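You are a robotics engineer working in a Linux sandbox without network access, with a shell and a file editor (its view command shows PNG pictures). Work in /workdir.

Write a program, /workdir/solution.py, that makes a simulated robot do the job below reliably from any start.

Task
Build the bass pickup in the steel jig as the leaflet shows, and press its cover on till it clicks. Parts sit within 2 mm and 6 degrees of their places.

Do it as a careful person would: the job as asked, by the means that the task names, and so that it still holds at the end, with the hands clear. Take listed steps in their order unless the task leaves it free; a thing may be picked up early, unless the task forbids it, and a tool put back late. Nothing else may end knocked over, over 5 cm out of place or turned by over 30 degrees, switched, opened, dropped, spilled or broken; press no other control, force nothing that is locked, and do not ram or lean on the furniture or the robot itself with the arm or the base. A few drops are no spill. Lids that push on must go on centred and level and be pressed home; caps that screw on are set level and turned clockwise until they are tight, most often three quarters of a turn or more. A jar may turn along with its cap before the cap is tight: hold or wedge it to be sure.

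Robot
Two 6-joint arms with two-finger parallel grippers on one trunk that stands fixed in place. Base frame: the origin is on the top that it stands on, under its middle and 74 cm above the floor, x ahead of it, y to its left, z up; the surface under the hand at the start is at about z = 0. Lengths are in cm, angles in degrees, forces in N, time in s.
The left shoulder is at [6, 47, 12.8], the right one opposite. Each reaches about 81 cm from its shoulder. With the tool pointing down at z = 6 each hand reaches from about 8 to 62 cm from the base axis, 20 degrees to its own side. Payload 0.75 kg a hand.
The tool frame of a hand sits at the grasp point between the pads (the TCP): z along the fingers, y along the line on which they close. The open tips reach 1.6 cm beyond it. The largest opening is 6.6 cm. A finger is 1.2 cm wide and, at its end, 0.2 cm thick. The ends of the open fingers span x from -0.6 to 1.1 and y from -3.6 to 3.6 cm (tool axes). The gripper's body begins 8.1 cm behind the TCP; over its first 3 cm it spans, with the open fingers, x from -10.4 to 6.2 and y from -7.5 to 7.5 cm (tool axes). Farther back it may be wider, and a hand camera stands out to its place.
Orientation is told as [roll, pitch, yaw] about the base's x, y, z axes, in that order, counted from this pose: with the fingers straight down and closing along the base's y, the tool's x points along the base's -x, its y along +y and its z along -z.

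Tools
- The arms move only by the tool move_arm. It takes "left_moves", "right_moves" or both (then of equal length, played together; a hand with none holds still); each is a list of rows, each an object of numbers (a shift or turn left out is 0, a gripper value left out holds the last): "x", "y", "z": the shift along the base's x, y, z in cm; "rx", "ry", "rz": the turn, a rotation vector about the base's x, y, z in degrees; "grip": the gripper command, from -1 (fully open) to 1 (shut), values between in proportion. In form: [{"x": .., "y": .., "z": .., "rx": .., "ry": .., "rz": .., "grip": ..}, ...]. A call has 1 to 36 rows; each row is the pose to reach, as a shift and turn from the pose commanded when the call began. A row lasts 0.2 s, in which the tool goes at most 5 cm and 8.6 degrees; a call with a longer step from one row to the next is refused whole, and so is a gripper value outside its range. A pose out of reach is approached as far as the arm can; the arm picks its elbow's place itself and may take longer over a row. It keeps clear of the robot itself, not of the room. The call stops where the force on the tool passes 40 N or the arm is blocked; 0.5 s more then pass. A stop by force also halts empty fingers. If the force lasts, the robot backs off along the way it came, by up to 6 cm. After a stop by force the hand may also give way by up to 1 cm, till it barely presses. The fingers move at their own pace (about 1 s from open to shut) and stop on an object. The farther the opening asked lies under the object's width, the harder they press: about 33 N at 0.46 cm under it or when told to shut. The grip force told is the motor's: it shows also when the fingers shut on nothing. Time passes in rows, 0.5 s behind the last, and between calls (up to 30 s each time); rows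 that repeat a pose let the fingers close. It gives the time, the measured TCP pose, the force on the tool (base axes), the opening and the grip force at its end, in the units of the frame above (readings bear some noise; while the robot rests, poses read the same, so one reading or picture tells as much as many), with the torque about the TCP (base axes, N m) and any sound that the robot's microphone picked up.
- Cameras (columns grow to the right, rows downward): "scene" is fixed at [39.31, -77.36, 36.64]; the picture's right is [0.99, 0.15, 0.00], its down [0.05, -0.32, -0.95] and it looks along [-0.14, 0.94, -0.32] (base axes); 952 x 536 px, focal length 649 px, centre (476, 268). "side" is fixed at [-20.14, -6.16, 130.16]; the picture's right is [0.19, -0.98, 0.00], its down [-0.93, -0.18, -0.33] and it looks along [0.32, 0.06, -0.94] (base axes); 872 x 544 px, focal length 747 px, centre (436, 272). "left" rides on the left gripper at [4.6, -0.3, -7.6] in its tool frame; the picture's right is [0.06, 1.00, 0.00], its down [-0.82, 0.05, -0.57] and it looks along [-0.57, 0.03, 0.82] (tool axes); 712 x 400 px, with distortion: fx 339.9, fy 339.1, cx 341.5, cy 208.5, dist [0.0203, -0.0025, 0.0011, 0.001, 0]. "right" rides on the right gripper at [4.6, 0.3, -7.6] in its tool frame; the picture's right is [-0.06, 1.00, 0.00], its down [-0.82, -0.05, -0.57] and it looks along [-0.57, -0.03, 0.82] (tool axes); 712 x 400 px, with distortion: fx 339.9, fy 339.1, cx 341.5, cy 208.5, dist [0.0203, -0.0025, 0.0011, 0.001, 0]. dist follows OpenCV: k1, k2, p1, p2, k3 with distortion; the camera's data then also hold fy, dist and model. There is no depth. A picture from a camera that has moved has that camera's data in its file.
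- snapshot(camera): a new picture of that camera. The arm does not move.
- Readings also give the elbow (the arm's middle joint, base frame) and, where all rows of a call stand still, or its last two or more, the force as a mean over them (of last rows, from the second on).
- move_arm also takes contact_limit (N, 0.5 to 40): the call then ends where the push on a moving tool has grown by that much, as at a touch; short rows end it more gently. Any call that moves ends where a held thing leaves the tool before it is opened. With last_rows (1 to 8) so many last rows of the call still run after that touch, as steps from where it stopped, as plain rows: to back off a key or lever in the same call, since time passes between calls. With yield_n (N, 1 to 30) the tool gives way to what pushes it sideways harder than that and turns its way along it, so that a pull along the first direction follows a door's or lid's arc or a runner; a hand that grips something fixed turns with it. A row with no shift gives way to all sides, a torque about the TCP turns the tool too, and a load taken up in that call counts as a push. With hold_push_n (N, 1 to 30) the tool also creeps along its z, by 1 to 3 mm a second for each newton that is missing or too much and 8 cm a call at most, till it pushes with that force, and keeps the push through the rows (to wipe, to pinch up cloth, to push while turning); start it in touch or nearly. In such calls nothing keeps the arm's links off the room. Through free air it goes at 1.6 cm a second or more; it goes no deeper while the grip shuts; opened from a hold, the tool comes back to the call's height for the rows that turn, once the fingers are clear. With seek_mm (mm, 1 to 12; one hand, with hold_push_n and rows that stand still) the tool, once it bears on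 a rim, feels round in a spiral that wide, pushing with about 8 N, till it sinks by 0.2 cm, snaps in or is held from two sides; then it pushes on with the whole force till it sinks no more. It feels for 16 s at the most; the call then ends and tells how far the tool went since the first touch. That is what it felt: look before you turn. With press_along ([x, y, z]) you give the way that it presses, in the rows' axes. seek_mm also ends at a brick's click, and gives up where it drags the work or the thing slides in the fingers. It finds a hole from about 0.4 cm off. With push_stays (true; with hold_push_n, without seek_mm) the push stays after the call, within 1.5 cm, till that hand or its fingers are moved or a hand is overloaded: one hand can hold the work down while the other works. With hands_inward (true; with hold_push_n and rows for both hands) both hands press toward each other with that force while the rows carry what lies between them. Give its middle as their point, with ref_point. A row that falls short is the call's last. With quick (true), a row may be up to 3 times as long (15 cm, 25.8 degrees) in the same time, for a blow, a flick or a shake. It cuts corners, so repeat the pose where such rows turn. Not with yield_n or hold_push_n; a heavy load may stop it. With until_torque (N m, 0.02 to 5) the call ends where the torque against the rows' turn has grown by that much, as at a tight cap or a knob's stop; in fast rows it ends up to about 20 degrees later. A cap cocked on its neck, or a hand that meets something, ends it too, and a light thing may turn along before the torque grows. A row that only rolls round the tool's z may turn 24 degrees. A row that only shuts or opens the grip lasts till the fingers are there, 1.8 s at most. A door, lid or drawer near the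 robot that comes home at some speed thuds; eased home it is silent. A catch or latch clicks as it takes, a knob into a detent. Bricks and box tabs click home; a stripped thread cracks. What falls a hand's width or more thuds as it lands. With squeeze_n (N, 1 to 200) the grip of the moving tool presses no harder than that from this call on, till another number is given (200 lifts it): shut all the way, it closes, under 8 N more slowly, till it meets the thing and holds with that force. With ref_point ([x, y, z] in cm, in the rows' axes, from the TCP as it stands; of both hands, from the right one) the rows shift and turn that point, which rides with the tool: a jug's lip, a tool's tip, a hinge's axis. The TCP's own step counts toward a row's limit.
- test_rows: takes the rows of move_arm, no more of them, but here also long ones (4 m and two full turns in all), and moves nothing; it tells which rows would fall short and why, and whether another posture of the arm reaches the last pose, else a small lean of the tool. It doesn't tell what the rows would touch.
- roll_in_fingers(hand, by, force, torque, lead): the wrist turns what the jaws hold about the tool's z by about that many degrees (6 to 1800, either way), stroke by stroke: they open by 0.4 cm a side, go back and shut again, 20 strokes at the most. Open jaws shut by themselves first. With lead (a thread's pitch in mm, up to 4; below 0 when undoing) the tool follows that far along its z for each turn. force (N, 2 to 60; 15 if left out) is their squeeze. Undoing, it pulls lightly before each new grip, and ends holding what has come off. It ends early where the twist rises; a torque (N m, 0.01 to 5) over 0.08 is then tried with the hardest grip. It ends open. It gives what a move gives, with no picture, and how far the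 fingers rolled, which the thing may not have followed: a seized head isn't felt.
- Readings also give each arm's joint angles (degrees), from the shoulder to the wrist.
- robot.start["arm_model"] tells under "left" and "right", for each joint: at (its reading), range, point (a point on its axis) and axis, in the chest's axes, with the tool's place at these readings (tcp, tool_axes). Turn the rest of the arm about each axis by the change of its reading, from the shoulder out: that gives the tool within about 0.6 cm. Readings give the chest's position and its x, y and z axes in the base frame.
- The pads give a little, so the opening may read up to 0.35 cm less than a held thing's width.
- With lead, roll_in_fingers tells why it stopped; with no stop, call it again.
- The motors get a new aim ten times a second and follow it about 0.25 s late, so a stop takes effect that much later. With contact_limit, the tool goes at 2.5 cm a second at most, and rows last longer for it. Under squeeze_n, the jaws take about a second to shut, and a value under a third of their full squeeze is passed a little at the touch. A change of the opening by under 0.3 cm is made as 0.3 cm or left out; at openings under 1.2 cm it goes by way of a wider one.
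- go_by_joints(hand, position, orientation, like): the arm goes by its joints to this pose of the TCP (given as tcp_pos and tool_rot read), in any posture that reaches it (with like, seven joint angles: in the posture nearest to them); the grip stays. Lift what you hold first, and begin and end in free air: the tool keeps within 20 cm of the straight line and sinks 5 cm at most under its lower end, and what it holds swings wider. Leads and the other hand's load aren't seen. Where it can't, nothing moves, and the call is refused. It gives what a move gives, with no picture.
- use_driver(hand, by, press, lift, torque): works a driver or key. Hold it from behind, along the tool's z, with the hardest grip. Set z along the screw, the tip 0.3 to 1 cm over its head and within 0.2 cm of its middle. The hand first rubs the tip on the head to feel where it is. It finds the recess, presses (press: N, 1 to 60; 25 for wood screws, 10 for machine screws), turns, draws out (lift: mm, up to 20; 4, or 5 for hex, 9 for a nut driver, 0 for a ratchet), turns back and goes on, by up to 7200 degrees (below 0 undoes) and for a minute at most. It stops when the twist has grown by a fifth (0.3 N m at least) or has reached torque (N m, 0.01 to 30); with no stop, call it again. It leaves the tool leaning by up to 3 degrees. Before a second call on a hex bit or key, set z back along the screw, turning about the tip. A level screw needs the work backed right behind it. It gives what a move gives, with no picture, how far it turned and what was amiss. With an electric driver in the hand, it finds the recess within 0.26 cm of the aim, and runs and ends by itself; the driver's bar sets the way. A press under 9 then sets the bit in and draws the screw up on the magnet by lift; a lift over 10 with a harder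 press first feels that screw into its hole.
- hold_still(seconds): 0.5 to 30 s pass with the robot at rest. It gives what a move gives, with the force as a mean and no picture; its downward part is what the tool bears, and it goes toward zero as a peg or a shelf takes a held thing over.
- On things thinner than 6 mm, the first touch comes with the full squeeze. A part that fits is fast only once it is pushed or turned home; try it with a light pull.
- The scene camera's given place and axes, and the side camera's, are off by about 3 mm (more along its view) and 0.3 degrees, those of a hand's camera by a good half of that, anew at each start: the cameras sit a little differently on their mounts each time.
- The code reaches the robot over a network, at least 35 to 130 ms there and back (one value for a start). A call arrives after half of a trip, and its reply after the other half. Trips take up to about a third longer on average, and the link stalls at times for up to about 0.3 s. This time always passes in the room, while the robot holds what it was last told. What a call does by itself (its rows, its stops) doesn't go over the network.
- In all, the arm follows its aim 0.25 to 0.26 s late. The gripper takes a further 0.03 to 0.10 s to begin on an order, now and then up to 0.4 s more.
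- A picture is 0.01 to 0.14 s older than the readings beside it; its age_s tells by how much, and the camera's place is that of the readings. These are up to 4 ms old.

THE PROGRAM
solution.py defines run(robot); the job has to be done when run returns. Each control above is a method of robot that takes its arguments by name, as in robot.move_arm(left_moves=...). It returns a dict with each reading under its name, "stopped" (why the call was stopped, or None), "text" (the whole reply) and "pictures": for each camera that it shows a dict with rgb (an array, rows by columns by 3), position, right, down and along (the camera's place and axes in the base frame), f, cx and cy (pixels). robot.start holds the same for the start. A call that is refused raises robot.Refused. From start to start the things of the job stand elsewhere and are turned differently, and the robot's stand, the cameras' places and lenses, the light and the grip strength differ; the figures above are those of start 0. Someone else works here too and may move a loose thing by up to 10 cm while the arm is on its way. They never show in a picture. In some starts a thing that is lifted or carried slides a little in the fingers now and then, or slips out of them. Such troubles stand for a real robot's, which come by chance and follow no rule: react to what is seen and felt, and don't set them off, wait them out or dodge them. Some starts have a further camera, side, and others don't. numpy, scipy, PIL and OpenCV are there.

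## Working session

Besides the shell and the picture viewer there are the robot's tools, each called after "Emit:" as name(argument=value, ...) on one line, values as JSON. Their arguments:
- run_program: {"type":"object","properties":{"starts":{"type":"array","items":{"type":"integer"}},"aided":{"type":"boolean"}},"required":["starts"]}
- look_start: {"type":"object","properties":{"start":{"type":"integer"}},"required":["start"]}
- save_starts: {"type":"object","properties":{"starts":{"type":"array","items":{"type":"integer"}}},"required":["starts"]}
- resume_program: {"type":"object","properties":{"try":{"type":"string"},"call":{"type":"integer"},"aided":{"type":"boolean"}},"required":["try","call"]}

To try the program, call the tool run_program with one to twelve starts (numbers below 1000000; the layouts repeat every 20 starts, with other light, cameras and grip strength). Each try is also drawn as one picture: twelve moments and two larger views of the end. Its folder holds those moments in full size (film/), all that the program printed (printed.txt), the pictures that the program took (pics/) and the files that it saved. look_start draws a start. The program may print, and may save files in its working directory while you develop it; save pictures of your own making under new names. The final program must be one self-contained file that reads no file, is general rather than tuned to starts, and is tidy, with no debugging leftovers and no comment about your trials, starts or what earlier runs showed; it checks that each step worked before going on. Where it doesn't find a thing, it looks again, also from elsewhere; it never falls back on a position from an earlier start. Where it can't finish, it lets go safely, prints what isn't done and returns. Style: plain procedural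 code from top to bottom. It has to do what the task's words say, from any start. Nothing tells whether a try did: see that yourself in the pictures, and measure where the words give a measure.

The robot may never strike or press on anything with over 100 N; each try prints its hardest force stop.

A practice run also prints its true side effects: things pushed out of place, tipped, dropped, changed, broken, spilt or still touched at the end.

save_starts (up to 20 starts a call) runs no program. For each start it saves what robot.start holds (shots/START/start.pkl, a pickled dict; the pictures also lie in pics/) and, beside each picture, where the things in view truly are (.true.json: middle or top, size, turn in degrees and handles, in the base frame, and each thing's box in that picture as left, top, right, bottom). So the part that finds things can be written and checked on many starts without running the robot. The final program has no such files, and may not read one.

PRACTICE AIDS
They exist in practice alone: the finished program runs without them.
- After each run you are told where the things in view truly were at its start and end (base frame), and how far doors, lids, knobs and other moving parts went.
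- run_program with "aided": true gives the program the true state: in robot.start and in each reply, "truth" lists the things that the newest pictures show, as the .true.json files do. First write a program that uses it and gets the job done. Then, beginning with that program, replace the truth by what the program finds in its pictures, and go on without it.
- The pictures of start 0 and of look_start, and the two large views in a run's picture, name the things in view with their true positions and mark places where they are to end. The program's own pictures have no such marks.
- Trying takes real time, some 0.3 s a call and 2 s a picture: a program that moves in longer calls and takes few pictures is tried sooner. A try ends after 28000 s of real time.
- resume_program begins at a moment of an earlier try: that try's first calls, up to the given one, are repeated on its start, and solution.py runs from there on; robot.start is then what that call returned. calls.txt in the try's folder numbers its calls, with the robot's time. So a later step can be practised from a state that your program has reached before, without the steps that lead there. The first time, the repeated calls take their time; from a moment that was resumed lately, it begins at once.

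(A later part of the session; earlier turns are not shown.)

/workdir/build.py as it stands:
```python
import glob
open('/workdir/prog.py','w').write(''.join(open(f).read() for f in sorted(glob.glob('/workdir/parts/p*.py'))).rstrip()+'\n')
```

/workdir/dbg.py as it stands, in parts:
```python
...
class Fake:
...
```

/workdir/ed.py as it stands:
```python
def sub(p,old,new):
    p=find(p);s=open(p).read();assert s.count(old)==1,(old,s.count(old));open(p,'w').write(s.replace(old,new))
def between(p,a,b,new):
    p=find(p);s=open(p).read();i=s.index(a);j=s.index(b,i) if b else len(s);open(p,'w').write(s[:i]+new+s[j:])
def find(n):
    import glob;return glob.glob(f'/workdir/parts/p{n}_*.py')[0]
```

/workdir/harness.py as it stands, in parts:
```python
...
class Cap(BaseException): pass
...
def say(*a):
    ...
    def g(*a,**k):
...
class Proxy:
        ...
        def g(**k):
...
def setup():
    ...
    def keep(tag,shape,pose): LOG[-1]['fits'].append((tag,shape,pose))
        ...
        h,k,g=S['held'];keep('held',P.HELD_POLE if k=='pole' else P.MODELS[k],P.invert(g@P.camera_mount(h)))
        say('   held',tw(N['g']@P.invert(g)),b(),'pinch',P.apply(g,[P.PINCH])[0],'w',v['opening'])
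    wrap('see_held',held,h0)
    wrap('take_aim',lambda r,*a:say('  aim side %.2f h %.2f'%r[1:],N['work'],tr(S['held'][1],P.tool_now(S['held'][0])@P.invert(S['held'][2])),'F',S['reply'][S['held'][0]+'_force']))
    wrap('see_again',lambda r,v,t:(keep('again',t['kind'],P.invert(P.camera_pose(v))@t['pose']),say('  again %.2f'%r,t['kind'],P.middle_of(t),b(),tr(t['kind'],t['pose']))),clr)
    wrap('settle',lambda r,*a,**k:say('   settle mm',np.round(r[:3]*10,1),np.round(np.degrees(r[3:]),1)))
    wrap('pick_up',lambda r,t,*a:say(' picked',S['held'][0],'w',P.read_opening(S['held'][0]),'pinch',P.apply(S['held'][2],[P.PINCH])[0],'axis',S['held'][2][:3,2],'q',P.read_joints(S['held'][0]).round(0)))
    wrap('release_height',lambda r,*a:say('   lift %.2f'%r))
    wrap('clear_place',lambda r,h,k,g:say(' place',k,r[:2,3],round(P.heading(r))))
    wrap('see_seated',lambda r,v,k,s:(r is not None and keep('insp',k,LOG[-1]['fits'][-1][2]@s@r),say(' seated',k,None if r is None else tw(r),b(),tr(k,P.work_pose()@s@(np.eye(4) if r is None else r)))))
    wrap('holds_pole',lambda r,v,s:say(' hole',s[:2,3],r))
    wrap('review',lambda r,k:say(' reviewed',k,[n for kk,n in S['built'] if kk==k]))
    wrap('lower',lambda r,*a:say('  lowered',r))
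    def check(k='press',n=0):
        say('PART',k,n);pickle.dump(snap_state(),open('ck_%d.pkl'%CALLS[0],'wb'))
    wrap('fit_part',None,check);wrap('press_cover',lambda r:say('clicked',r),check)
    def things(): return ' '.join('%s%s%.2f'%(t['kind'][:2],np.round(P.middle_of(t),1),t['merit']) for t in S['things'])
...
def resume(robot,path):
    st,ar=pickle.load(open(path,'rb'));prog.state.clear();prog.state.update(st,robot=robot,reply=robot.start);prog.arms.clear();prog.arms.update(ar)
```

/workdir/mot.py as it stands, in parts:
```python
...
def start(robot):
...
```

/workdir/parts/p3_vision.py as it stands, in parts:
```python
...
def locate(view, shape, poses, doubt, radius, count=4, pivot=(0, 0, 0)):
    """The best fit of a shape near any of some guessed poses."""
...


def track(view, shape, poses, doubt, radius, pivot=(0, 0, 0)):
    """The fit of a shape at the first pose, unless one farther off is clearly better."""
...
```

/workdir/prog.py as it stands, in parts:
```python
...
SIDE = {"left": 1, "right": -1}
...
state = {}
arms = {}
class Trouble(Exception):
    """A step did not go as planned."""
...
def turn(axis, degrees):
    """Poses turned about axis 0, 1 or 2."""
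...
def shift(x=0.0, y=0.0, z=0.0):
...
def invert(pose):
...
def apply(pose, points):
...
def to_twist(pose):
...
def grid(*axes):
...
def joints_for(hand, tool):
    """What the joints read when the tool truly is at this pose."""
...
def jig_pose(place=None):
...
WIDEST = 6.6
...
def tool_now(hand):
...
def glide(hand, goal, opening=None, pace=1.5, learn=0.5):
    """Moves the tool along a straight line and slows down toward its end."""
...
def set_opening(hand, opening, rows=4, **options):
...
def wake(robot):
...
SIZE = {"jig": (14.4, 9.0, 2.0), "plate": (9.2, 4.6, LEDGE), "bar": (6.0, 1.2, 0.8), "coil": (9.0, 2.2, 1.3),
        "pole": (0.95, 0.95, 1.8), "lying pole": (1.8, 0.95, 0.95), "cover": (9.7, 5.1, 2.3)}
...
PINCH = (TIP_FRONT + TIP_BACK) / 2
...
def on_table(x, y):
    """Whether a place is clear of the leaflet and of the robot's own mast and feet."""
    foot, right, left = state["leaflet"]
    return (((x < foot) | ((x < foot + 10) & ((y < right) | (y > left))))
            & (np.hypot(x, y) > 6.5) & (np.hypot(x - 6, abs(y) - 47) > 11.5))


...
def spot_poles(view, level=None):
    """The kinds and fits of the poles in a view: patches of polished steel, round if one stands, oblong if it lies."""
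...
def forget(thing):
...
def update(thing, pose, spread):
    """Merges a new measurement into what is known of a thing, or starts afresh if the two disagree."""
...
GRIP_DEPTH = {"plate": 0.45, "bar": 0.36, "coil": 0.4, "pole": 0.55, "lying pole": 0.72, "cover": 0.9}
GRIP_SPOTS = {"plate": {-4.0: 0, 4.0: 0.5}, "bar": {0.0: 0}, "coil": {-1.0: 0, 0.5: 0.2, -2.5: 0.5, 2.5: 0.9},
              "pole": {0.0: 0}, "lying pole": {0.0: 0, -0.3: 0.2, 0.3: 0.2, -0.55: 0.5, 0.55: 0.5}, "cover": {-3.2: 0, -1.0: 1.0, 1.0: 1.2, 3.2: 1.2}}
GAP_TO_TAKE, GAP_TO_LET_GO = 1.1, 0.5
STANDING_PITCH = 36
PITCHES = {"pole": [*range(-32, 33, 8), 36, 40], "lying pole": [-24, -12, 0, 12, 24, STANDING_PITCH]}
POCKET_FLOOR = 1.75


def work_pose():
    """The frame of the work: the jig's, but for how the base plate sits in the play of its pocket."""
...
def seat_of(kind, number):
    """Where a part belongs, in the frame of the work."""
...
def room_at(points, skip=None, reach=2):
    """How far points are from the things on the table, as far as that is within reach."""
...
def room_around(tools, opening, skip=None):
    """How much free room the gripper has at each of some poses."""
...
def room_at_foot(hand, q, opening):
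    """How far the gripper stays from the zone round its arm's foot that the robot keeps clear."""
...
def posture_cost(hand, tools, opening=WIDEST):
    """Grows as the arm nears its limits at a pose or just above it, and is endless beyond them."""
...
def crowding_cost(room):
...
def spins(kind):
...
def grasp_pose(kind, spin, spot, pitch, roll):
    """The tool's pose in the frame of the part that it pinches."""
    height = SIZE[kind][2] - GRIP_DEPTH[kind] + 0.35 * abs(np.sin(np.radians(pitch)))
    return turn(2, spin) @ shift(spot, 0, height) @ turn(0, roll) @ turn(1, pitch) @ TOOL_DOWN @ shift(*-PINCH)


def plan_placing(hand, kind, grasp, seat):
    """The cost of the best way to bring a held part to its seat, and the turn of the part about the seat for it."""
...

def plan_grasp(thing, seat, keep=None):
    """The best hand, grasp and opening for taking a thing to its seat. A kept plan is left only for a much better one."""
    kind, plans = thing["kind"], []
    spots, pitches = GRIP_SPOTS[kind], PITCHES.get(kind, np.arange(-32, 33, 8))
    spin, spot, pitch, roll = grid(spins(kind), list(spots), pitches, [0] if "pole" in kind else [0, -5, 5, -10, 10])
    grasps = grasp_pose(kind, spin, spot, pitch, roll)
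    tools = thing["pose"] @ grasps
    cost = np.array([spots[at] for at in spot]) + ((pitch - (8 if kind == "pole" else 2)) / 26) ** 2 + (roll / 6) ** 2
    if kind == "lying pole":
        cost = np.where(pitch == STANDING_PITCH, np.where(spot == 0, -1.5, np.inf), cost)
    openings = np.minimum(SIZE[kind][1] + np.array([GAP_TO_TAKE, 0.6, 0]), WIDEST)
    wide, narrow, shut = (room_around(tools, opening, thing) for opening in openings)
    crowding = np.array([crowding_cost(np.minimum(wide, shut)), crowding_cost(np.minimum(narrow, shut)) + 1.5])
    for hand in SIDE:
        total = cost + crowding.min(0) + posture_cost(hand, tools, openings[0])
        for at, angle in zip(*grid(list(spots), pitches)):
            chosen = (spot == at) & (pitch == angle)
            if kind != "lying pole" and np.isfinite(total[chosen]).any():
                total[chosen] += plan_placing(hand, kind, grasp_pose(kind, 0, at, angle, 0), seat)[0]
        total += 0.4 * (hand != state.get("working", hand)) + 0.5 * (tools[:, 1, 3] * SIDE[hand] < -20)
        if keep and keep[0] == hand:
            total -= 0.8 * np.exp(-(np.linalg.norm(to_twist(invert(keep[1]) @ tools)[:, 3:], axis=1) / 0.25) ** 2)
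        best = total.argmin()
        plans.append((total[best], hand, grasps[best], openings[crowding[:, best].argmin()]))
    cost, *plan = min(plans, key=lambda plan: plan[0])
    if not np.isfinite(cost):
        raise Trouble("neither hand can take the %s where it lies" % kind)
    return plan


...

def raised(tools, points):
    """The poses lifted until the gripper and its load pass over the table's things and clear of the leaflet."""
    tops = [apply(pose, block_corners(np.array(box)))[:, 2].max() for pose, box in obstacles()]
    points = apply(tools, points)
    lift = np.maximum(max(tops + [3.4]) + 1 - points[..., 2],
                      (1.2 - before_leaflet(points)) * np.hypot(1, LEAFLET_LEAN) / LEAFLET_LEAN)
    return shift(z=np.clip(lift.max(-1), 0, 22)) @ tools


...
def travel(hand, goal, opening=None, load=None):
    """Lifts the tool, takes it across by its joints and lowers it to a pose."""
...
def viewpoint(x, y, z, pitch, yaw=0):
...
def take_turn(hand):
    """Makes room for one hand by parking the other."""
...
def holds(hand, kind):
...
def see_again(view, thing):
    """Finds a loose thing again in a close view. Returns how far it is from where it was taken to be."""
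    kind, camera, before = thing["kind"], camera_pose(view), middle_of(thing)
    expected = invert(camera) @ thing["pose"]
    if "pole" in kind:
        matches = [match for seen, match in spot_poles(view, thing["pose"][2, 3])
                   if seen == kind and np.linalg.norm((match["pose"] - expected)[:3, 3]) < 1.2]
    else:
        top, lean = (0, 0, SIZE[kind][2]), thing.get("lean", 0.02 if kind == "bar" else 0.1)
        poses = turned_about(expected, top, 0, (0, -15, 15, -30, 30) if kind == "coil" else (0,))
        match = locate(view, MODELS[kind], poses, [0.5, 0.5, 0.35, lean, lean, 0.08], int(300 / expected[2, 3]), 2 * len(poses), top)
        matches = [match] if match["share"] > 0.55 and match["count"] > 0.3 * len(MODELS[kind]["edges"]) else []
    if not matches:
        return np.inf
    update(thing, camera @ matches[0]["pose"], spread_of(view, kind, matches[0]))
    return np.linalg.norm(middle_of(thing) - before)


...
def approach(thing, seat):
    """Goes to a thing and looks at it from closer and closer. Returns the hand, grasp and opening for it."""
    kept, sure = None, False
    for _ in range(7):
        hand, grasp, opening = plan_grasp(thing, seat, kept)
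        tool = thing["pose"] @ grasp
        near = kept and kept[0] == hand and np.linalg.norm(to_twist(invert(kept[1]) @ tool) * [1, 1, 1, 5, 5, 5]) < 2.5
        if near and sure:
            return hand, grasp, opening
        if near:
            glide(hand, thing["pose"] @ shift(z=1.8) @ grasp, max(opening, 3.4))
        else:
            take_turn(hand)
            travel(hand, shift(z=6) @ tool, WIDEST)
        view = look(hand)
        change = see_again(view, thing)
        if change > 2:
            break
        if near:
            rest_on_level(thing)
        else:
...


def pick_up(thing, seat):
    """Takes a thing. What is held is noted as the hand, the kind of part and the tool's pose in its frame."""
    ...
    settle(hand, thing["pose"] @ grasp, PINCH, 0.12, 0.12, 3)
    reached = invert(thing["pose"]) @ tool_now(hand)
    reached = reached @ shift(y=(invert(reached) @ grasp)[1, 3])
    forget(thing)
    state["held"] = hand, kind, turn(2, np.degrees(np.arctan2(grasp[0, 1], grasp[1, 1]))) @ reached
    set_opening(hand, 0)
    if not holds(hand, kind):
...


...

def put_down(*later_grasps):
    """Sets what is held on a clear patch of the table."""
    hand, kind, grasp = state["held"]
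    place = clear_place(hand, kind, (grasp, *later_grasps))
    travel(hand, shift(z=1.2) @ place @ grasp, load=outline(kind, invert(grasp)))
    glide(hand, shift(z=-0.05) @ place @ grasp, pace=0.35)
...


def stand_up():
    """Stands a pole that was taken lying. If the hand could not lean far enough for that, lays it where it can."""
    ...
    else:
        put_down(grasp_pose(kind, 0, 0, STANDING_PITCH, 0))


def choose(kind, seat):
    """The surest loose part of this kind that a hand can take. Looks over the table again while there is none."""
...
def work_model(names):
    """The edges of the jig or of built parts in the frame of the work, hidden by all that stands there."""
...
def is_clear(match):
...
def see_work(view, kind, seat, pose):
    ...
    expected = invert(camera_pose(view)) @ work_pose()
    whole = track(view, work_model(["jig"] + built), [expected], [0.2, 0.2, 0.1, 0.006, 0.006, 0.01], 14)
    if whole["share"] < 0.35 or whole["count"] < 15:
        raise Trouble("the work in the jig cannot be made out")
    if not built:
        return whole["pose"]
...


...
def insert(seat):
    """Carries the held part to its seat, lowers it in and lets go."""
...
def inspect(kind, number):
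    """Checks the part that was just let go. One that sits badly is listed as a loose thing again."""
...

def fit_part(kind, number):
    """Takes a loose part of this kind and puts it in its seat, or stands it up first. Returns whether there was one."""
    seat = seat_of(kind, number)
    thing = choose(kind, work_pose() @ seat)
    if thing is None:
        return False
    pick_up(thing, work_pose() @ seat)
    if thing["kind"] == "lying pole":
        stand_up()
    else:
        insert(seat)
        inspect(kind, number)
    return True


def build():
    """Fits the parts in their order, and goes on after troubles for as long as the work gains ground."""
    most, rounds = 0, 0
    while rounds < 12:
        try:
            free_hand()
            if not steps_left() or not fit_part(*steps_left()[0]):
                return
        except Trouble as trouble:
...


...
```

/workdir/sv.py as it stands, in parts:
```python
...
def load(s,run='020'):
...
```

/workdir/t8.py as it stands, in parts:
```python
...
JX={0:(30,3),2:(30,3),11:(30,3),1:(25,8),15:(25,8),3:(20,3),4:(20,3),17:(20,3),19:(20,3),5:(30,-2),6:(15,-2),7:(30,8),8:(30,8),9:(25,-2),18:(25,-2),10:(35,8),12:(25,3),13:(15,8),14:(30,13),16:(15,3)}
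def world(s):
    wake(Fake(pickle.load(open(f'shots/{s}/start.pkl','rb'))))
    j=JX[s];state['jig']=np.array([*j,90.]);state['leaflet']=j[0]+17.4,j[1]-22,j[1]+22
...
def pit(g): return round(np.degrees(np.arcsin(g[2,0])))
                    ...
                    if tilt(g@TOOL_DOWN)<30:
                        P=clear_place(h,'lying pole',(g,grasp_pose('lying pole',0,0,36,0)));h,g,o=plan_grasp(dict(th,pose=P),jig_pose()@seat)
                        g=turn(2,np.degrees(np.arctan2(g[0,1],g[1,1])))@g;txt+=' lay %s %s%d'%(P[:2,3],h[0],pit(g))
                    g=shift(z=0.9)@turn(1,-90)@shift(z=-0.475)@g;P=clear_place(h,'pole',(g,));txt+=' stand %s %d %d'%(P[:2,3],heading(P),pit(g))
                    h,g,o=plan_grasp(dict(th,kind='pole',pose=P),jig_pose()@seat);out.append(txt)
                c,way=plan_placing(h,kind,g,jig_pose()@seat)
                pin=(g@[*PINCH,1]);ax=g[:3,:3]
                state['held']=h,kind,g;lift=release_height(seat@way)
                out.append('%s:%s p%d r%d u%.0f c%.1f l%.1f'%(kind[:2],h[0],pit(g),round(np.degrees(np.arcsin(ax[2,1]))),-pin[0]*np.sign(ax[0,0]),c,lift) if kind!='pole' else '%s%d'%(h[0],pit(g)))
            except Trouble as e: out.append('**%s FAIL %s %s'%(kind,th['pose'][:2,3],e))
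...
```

```bash
cd /workdir; python3 - <<'E'
from ed import *
sub(5,'"bar": {0.0: 0}, "coil"','"bar": {0.0: 0, -0.8: 0.8, 0.8: 0.8}, "coil"')
sub(5,'''GRIP_SPOTS = {"plate": {-4.0: 0, 4.0: 0.5}, "bar": {0.0: 0, -0.8: 0.8, 0.8: 0.8}, "coil": {-1.0: 0, 0.5: 0.2, -2.5: 0.5, 2.5: 0.9},
              "pole": {0.0: 0}, "lying pole": {0.0: 0, -0.3: 0.2, 0.3: 0.2, -0.55: 0.5, 0.55: 0.5}, "cover": {-3.2: 0, -1.0: 1.0, 1.0: 1.2, 3.2: 1.2}}
''','''GRIP_SPOTS = {"plate": {-4.0: 0, 4.0: 0.5}, "bar": {0.0: 0, -0.8: 0.8, 0.8: 0.8},
              "coil": {-1.0: 0, 0.5: 0.2, -2.5: 0.5, 2.5: 0.9}, "pole": {0.0: 0},
              "lying pole": {0.0: 0, -0.3: 0.2, 0.3: 0.2, -0.55: 0.5, 0.55: 0.5},
              "cover": {-3.2: 0, -1.0: 1.0, 1.0: 1.2, 3.2: 1.2}}
''')
sub(5,'POCKET_FLOOR = 1.75\n','DETOUR = 4\nPOCKET_FLOOR = 1.75\n')
sub(5,'''    height = SIZE[kind][2] - GRIP_DEPTH[kind] + 0.35 * abs(np.sin(np.radians(pitch)))
''','''    height = (SIZE[kind][2] - GRIP_DEPTH[kind]
              + 0.35 * (abs(np.sin(np.radians(pitch))) - SIZE[kind][1] * abs(np.sin(np.radians(roll)))))
''')
between(5,'def plan_grasp','def raised','''def ways_to_hold(kind, seat):
    """For each hand, spot and pitch: the cost of holding a part so, and that of bringing it to its seat so."""
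    ways = {}
    for hand in SIDE:
        for spot, cost in GRIP_SPOTS[kind].items():
            for pitch in PITCHES.get(kind, range(-32, 33, 8)):
                holding = cost + ((pitch - (8 if kind == "pole" else 2)) / 26) ** 2
                if kind != "lying pole":
                    ways[hand, spot, pitch] = holding, plan_placing(hand, kind, grasp_pose(kind, 0, spot, pitch, 0), seat)[0]
                elif pitch != STANDING_PITCH or spot == 0:
                    ways[hand, spot, pitch] = -1.5 if pitch == STANDING_PITCH else holding, 0
    return ways


def plan_grasp(thing, seat, keep=None):
    """The best hand, grasp and opening for taking a thing. A kept plan is left only for a much better one.

    A grasp that does not get the part to its seat costs the detour of putting it down and taking it anew.
    """
    kind, plans = thing["kind"], []
    ways = ways_to_hold(kind, seat)
    detour = min(placing for _, placing in ways.values()) + DETOUR
    openings = np.minimum(SIZE[kind][1] + np.array([GAP_TO_TAKE, 0.6, 0]), WIDEST)
    for hand in SIDE:
        options = np.array([(*way[1:], holding + min(placing, detour)) for way, (holding, placing) in ways.items() if way[0] == hand])
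        spin, option, roll = grid(spins(kind), np.arange(len(options)), [0] if "pole" in kind else np.arange(-20, 21, 5))
        spot, pitch, cost = options[option].T
        grasps = grasp_pose(kind, spin, spot, pitch, roll)
        tools = thing["pose"] @ grasps
        wide, narrow, shut = (room_around(tools, opening, thing) for opening in openings)
        crowding = np.array([crowding_cost(np.minimum(wide, shut)), crowding_cost(np.minimum(narrow, shut)) + 1.5])
        cost = (cost + (roll / 6.5) ** 2 + crowding.min(0) + posture_cost(hand, tools, openings[0])
                + 0.4 * (hand != state["working"]) + 0.5 * (tools[:, 1, 3] * SIDE[hand] < -20))
        if keep and keep[0] == hand:
            cost -= 0.8 * np.exp(-(np.linalg.norm(to_twist(invert(keep[1]) @ tools)[:, 3:], axis=1) / 0.25) ** 2)
        best = cost.argmin()
        plans.append((cost[best], hand, grasps[best], openings[crowding[:, best].argmin()]))
    cost, *plan = min(plans, key=lambda plan: plan[0])
    if not np.isfinite(cost):
        raise Trouble("neither hand can take the %s where it lies" % kind)
    return plan


def clear_place(kind, holds):
    """The best pose on the bare table for a part that is to be held there by each of some hands and grasps."""
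    x, y, yaw = grid(np.arange(9, 50, 2.0), np.arange(-40, 44, 2.0), np.arange(0, 360, 30))
    poses, here = shift(x, y) @ turn(2, yaw), tool_now(holds[0][0])
    room = room_at(poses[:, :3, 3], reach=99) - SIZE[kind][0] / 2
    cost = np.where(on_table(x, y) & (room > 1.2), np.clip(1 - room / 4, 0, 1), np.inf)
    cost += np.hypot(x - here[0, 3], y - here[1, 3]) / 30
    for hand, grasp in holds:
        cost += np.where(y * SIDE[hand] > -18, posture_cost(hand, poses @ grasp), np.inf)
    best = np.argsort(cost)[:1500]
    cost = cost[best] + sum(crowding_cost(room_around(shift(z=0.3) @ poses[best] @ grasp, SIZE[kind][1] + GAP_TO_TAKE) - 0.3)
                            for _, grasp in holds)
    if not np.isfinite(cost.min()):
        raise Trouble("there is no room to put the %s down" % kind)
    return poses[best[cost.argmin()]]


''')
sub(7,'''        matches = [match for seen, match in spot_poles(view, thing["pose"][2, 3])
                   if seen == kind and np.linalg.norm((match["pose"] - expected)[:3, 3]) < 1.2]
''','''        matches = [match for seen, match in spot_poles(view, thing["pose"][2, 3])
                   if seen == kind and np.linalg.norm((match["pose"] - expected)[:3, 3]) < 1.6]
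''')
sub(7,'''        if near:
            glide(hand, thing["pose"] @ shift(z=1.8) @ grasp, max(opening, 3.4))
        else:
            take_turn(hand)
            travel(hand, shift(z=6) @ tool, WIDEST)
''','''        cramped = room_at_foot(hand, joints_for(hand, tool[None]), WIDEST)[0] < 1
        if near:
            glide(hand, thing["pose"] @ shift(z=1.8) @ grasp, opening if cramped else max(opening, 3.4))
        else:
            take_turn(hand)
            if cramped:
                set_opening(hand, opening)
            travel(hand, shift(z=6) @ tool, opening if cramped else WIDEST)
''')
sub(7,'''    reached = invert(thing["pose"]) @ tool_now(hand)
    reached = reached @ shift(y=(invert(reached) @ grasp)[1, 3])
    forget(thing)
    state["held"] = hand, kind, turn(2, np.degrees(np.arctan2(grasp[0, 1], grasp[1, 1]))) @ reached
''','''    reached = turn(2, np.degrees(np.arctan2(grasp[0, 1], grasp[1, 1]))) @ invert(thing["pose"]) @ tool_now(hand)
    spot, _, height = apply(reached, [PINCH])[0]
    forget(thing)
    state["held"] = hand, kind, viewpoint(spot, 0, height, np.degrees(np.arcsin(reached[2, 0]))) @ shift(*-PINCH)
''')
sub(7,'''def put_down(*later_grasps):
    """Sets what is held on a clear patch of the table."""
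    hand, kind, grasp = state["held"]
    place = clear_place(hand, kind, (grasp, *later_grasps))
''','''def put_down(*later):
    """Sets what is held on a clear patch of the table, where it can be taken with a later hand and grasp."""
    hand, kind, grasp = state["held"]
    place = clear_place(kind, [(hand, grasp), *later])
''')
sub(7,'put_down(grasp_pose(kind, 0, 0, STANDING_PITCH, 0))','put_down((hand, grasp_pose(kind, 0, 0, STANDING_PITCH, 0)))')
between(7,'def fit_part','def build','''def fit_part(kind, number):
    """Takes a loose part of this kind and puts it in its seat, or first where it is better to take.

    Returns whether there was such a part.
    """
    seat = work_pose() @ seat_of(kind, number)
    thing = choose(kind, seat)
    if thing is None:
        return False
    pick_up(thing, seat)
    ways = ways_to_hold(kind, seat)
    if thing["kind"] == "lying pole":
        stand_up()
    elif plan_placing(*state["held"], seat)[0] > min(placing for _, placing in ways.values()) + DETOUR + 1:
        hand, spot, pitch = min(ways, key=lambda way: sum(ways[way]))
        put_down((hand, grasp_pose(kind, 0, spot, pitch, 0)))
    else:
        insert(seat_of(kind, number))
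        inspect(kind, number)
    return True


''')
sub(7,'''    whole = track(view, work_model(["jig"] + built), [expected], [0.2, 0.2, 0.1, 0.006, 0.006, 0.01], 14)
    if whole["share"] < 0.35 or whole["count"] < 15:
        raise Trouble("the work in the jig cannot be made out")
''','''    shape, doubt = work_model(["jig"] + built), np.array([0.2, 0.2, 0.1, 0.006, 0.006, 0.01])
    whole = track(view, shape, [expected], doubt, 14)
    if not is_clear(whole):
        whole = max(whole, locate(view, shape, [expected], 3 * doubt, 44), key=merit)
    if whole["share"] < 0.35 or whole["count"] < 15:
        raise Trouble("the work in the jig cannot be made out")
''')
sub(4,"return (((x < foot) | ","return (((x < foot - 0.5) | ")
s=open('t8.py').read()
s=s.replace("def world(s):\n    wake(Fake(pickle.load(open(f'shots/{s}/start.pkl','rb'))))","def world(s):\n    wake(Fake(pickle.load(open(f'shots/{s}/start.pkl','rb'))));state['working']='left'")
s=s.replace("clear_place(h,'lying pole',(g,grasp_pose('lying pole',0,0,36,0)))","clear_place('lying pole',[(h,g),(h,grasp_pose('lying pole',0,0,36,0))])").replace("clear_place(h,'pole',(g,))","clear_place('pole',[(h,g)])")
s=s.replace("""                c,way=plan_placing(h,kind,g,jig_pose()@seat)
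""","""                def flat(g):
                    r=turn(2,np.degrees(np.arctan2(g[0,1],g[1,1])))@g;x,_,z=apply(r,[PINCH])[0];return viewpoint(x,0,z,np.degrees(np.arcsin(r[2,0])))@shift(*-PINCH)
                g0=g;g=flat(g);ways=ways_to_hold(kind,jig_pose()@seat);c,way=plan_placing(h,kind,g,jig_pose()@seat)
                if c>min(p for _,p in ways.values())+DETOUR+1:
                    forget(th);h2,sp,pi=min(ways,key=lambda w:sum(ways[w]));P=clear_place(kind,[(h,g),(h2,grasp_pose(kind,0,sp,pi,0))]);out.append('MOVE %s %s%d %s'%(kind,h[0],pit(g),P[:2,3]))
                    h,g0,o=plan_grasp(dict(th,kind=kind,pose=P),jig_pose()@seat);g=flat(g0);c,way=plan_placing(h,kind,g,jig_pose()@seat)
                import prog
                fr=room_at_foot(h,joints_for(h,(th['pose']@g0)[None]),o)[0]
                if fr<2: out.append('F%.1f'%fr)
""").replace("ax=g[:3,:3]","ax=g0[:3,:3]").replace("-pin[0]*np.sign(ax[0,0])","pin[0]")
open('t8.py','w').write(s)
s=open('harness.py').read()
s=s.replace("lambda r,h,k,g:say(' place'","lambda r,k,g:say(' place'")
s=s.replace("prog.arms.update(ar)\n","prog.arms.update(ar)\n    for h in ar: ar[h].setdefault('refused',[])\n")
open('harness.py','w').write(s)
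s=open('lg.py').read()
s=s.replace("prog.arms.update(ar)\n","prog.arms.update(ar)\n    for h in ar: ar[h].setdefault('refused',[])\n")
open('lg.py','w').write(s)
E
python3 build.py; (ERR='[-2.5,0,0,0,0,0]' python3 t8.py 6 13 16 3 4 17 19 > tmp/a.txt &  ERR='[1,0,0,0,0,0]' python3 t8.py 6 13 16 10 14 0 1 > tmp/b.txt; wait); cat tmp/a.txt; echo; cat tmp/b.txt
```

```text
6 pl:l p32 r0 u4 c2.0 l0.0|MOVE bar l23 [25.  4.]|ba:r p32 r0 u1 c3.8 l0.2|ba:l p32 r5 u0 c2.1 l0.2|**coil FAIL [14.2 26.3] there is no room to put the coil down|co:l p-24 r0 u-1 c3.1 l0.4|l24|r36|F0.1|r40|r24|r16|r16|r16|LY r0 lay [ 31. -36.] r36 stand [ 31. -36.] 119 -54|r16|co:r p-32 r0 u-3 c0.8 l0.0 14.2
13 pl:l p-16 r0 u-4 c0.5 l0.0|F1.6|ba:l p-16 r-10 u0 c4.0 l0.3|ba:l p8 r0 u0 c1.0 l0.1|co:l p32 r0 u1 c0.6 l0.0|co:l p24 r0 u-1 c0.2 l0.5|r24|r40|r36|r32|r24|r24|r24|l24|**cover FAIL [ 24.7 -12.3] there is no room to put the cover down 9.8
16 pl:l p-24 r0 u-4 c1.0 l0.0|MOVE bar l-31 [25.  6.]|ba:l p32 r0 u0 c3.7 l0.2|ba:l p-24 r0 u0 c1.1 l0.2|co:l p32 r0 u3 c2.3 l0.0|co:l p24 r0 u1 c0.8 l0.4|r24|r24|r32|r24|r16|r16|r24|r24|co:l p-32 r0 u-3 c0.6 l0.0 11.2
3 pl:l p0 r0 u-4 c0.0 l0.0|ba:l p-16 r0 u-0 c0.0 l0.1|ba:l p0 r0 u0 c0.0 l0.1|co:l p16 r0 u-1 c0.0 l0.0|co:l p0 r0 u-1 c0.1 l0.4|l16|r32|r16|r32|r8|r16|r8|LY r0 lay [ 41. -28.] r36 stand [ 41. -24.] 119 -54|r8|co:r p-8 r0 u-3 c0.4 l0.0 10.9
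4 pl:l p0 r0 u-4 c0.0 l0.0|ba:l p-16 r0 u-0 c0.0 l0.1|ba:l p0 r0 u0 c0.0 l0.1|co:l p16 r0 u-1 c0.0 l0.0|co:l p0 r0 u-1 c0.1 l0.4|r16|r16|r24|r16|r8|r8|r16|LY r0 lay [ 41. -26.] r36 stand [ 39. -24.] 59 -54|r8|co:r p-8 r0 u-3 c0.4 l0.0 11.2
17 pl:l p0 r0 u-4 c0.0 l0.0|ba:l p-16 r0 u-0 c0.0 l0.1|ba:l p0 r0 u0 c0.0 l0.1|co:l p16 r0 u-1 c0.0 l0.0|co:l p0 r0 u-1 c0.1 l0.4|r16|F1.6|r24|r16|r16|r8|r8|r24|LY r0 lay [ 41. -26.] r36 stand [ 39. -24.] 0 -54|r8|co:r p-8 r0 u-3 c0.4 l0.0 11.4
19 pl:l p0 r0 u-4 c0.0 l0.0|ba:l p-16 r0 u-0 c0.0 l0.1|ba:l p0 r0 u0 c0.0 l0.1|co:l p16 r0 u-1 c0.0 l0.0|co:l p0 r0 u-2 c0.1 l0.4|r16|r32|r16|r16|r8|r8|r8|LY r24 lay [ 41. -26.] r36 stand [ 39. -24.] 0 -54|r8|co:r p-8 r0 u-3 c0.4 l0.0 11.9

6 pl:l p-16 r0 u-4 c0.8 l0.0|ba:l p31 r10 u0 c1.9 l0.2|ba:l p24 r0 u0 c0.2 l0.1|**coil FAIL [14.2 26.3] there is no room to put the coil down|co:l p16 r0 u-1 c0.8 l0.4|l24|r32|F0.9|r40|F2.0|r16|r8|r8|r8|LY r0 lay [ 31. -36.] r36 stand [ 31. -36.] 119 -54|r8|co:r p-8 r0 u-3 c0.8 l0.0 12.4
13 pl:l p-8 r0 u-4 c0.0 l0.0|F1.7|ba:l p-16 r-5 u-0 c0.6 l0.2|ba:l p8 r0 u0 c0.0 l0.1|co:l p16 r0 u-1 c0.6 l0.0|co:l p0 r0 u-1 c0.1 l0.4|r16|r32|r32|r24|r16|r16|r16|r16|co:r p-16 r0 u-3 c3.2 l0.0 8.7
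16 pl:l p-16 r0 u-4 c0.1 l0.0|ba:l p-24 r-10 u0 c1.1 l0.2|ba:l p8 r0 u0 c0.5 l0.1|co:l p24 r0 u1 c0.7 l0.0|co:l p16 r0 u-1 c0.2 l0.4|r16|r16|r32|r24|r8|r16|r16|r16|co:l p-16 r0 u-3 c0.2 l0.0 9.6
10 pl:l p0 r0 u-4 c0.0 l0.0|ba:l p0 r0 u0 c0.0 l0.1|ba:l p0 r0 u0 c0.0 l0.1|co:l p0 r0 u-1 c0.0 l0.0|co:l p0 r0 u-1 c0.1 l0.4|r16|r16|r16|r24|r16|r16|LY r0 lay [ 21. -16.] r36 stand [ 21. -12.] 119 -54|r24|LY r36 stand [ 21. -12.] 180 -54|l16|co:r p-16 r0 u-3 c0.0 l0.0 11.8
14 pl:l p0 r0 u-4 c0.0 l0.0|ba:l p0 r0 u0 c0.0 l0.1|ba:l p0 r0 u0 c0.0 l0.1|co:l p0 r0 u-1 c0.0 l0.0|co:l p0 r0 u-1 c0.1 l0.4|l16|l24|r24|l16|l24|l8|l8|l8|co:l p-16 r0 u-3 c0.0 l0.0 10.5
0 pl:l p0 r0 u-4 c0.0 l0.0|ba:l p0 r0 u0 c0.0 l0.1|ba:l p0 r0 u0 c0.0 l0.1|co:l p0 r0 u-1 c0.0 l0.0|co:l p0 r0 u-1 c0.1 l0.4|r8|r8|r8|r8|r8|r8|r8|r8|co:r p0 r0 u-3 c0.0 l0.0 9.6
1 pl:l p0 r0 u-4 c0.0 l0.0|ba:l p0 r0 u0 c0.0 l0.1|ba:l p0 r0 u0 c0.0 l0.1|co:l p0 r0 u-1 c0.0 l0.0|co:l p8 r0 u-1 c0.1 l0.4|l8|r8|r8|r16|r8|r8|r16|r16|co:r p0 r0 u-3 c0.1 l0.0 9.5
```

```bash
cd /workdir; ls; wc -l parts/*; cat solution.py | head -30
```

```text
__pycache__
ba.py
build.py
dbg.py
dev.py
ed.py
ev.py
exp1.py
harness.py
kin.py
kin0.py
lg.py
models.py
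mont.py
mot.py
parts
parts_c5
parts_old
pics
plot.py
prog.py
runs
shots
solution.py
start0
sv.py
t1.py
t10.py
t11.py
t12.py
t13.py
t14.py
t15.py
t16.py
t17.py
t18.py
t19.py
t2.py
t20.py
t21.py
t22.py
t23.py
t24.py
t25.py
t26.py
t27.py
t28.py
t29.py
t3.py
t30.py
t31.py
t32.py
t33.py
t34.py
t35.py
t36.py
t37.py
t38.py
t39.py
t4.py
t40.py
t5.py
t6.py
t7.py
t8.py
t9.py
tmp
vis.py
  185 parts/p1_geometry.py
  169 parts/p2_motion.py
  307 parts/p3_vision.py
  275 parts/p4_finder.py
  224 parts/p5_planning.py
   97 parts/p6_survey.py
  482 parts/p7_build.py
 1739 total
import sys;sys.path.insert(0,'/workdir')
import harness,prog,numpy as np,time,pickle,re,os
from prog import *
def test(robot,hand,poses,**k):
    start=forward(hand,arms[hand]['command'])
    return robot.test_rows(**{hand+'_moves':[dict(as_row(start,p),**k) for p in poses]})
def body(robot):
    wake(robot)
    for h in SIDE: park(h)
    hand='right';out=[]
    spin,pitch=grid(np.arange(0,360,15),np.arange(-48,49,8))
    T=shift(4.1,-34.4)@grasp_pose('pole',spin,0*spin,pitch,0*spin);q=backward(hand,T)
    ok=np.all((q>JOINT_LOW)&(q<JOINT_HIGH),1);T,q,spin,pitch=T[ok],q[ok],spin[ok],pitch[ok]
    res=[]
    for op,k in ((6.6,{}),(6.6,{'grip':0.4}),(2.05,{})):
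        set_opening(hand,op);r=[]
        for t in T:
            P=shift(z=np.array([14,10,7,5,3,2,1,0.]))@t
            lead=forward(hand,np.linspace(arms[hand]['command'],backward(hand,P[0]),9)[1:-1])
            x=test(robot,hand,list(lead)+list(P),**k)['text'];m=re.search(r'short: row (\d+)',x)
            r.append(int(m.group(1))-7 if m else 99)
        res.append(r)
    for i in range(len(T)): print(spin[i],pitch[i],q[i].round(0),[r[i] for r in res],room_at_foot(hand,q[i][None]).round(1))
    rng=np.random.default_rng(1);t=time.time()
    while time.time()-t<200:
        r=rng.uniform(10,24);a=np.radians(rng.uniform(20,110));x,y=6+r*np.cos(a),(47-r*np.sin(a))*SIDE[hand]
        pitch,yaw=rng.uniform(-45,45),rng.uniform(-180,180)
        P=np.array([viewpoint(x,y,z,pitch,yaw) for z in np.arange(16,1.9,-0.7)]);q=backward(hand,P)
        if not np.all((q>JOINT_LOW)&(q<JOINT_HIGH)) or abs(np.diff(q[:,5])).max()>90: continue
        lead=forward(hand,np.linspace(arms[hand]['command'],q[0],9)[1:-1])
```

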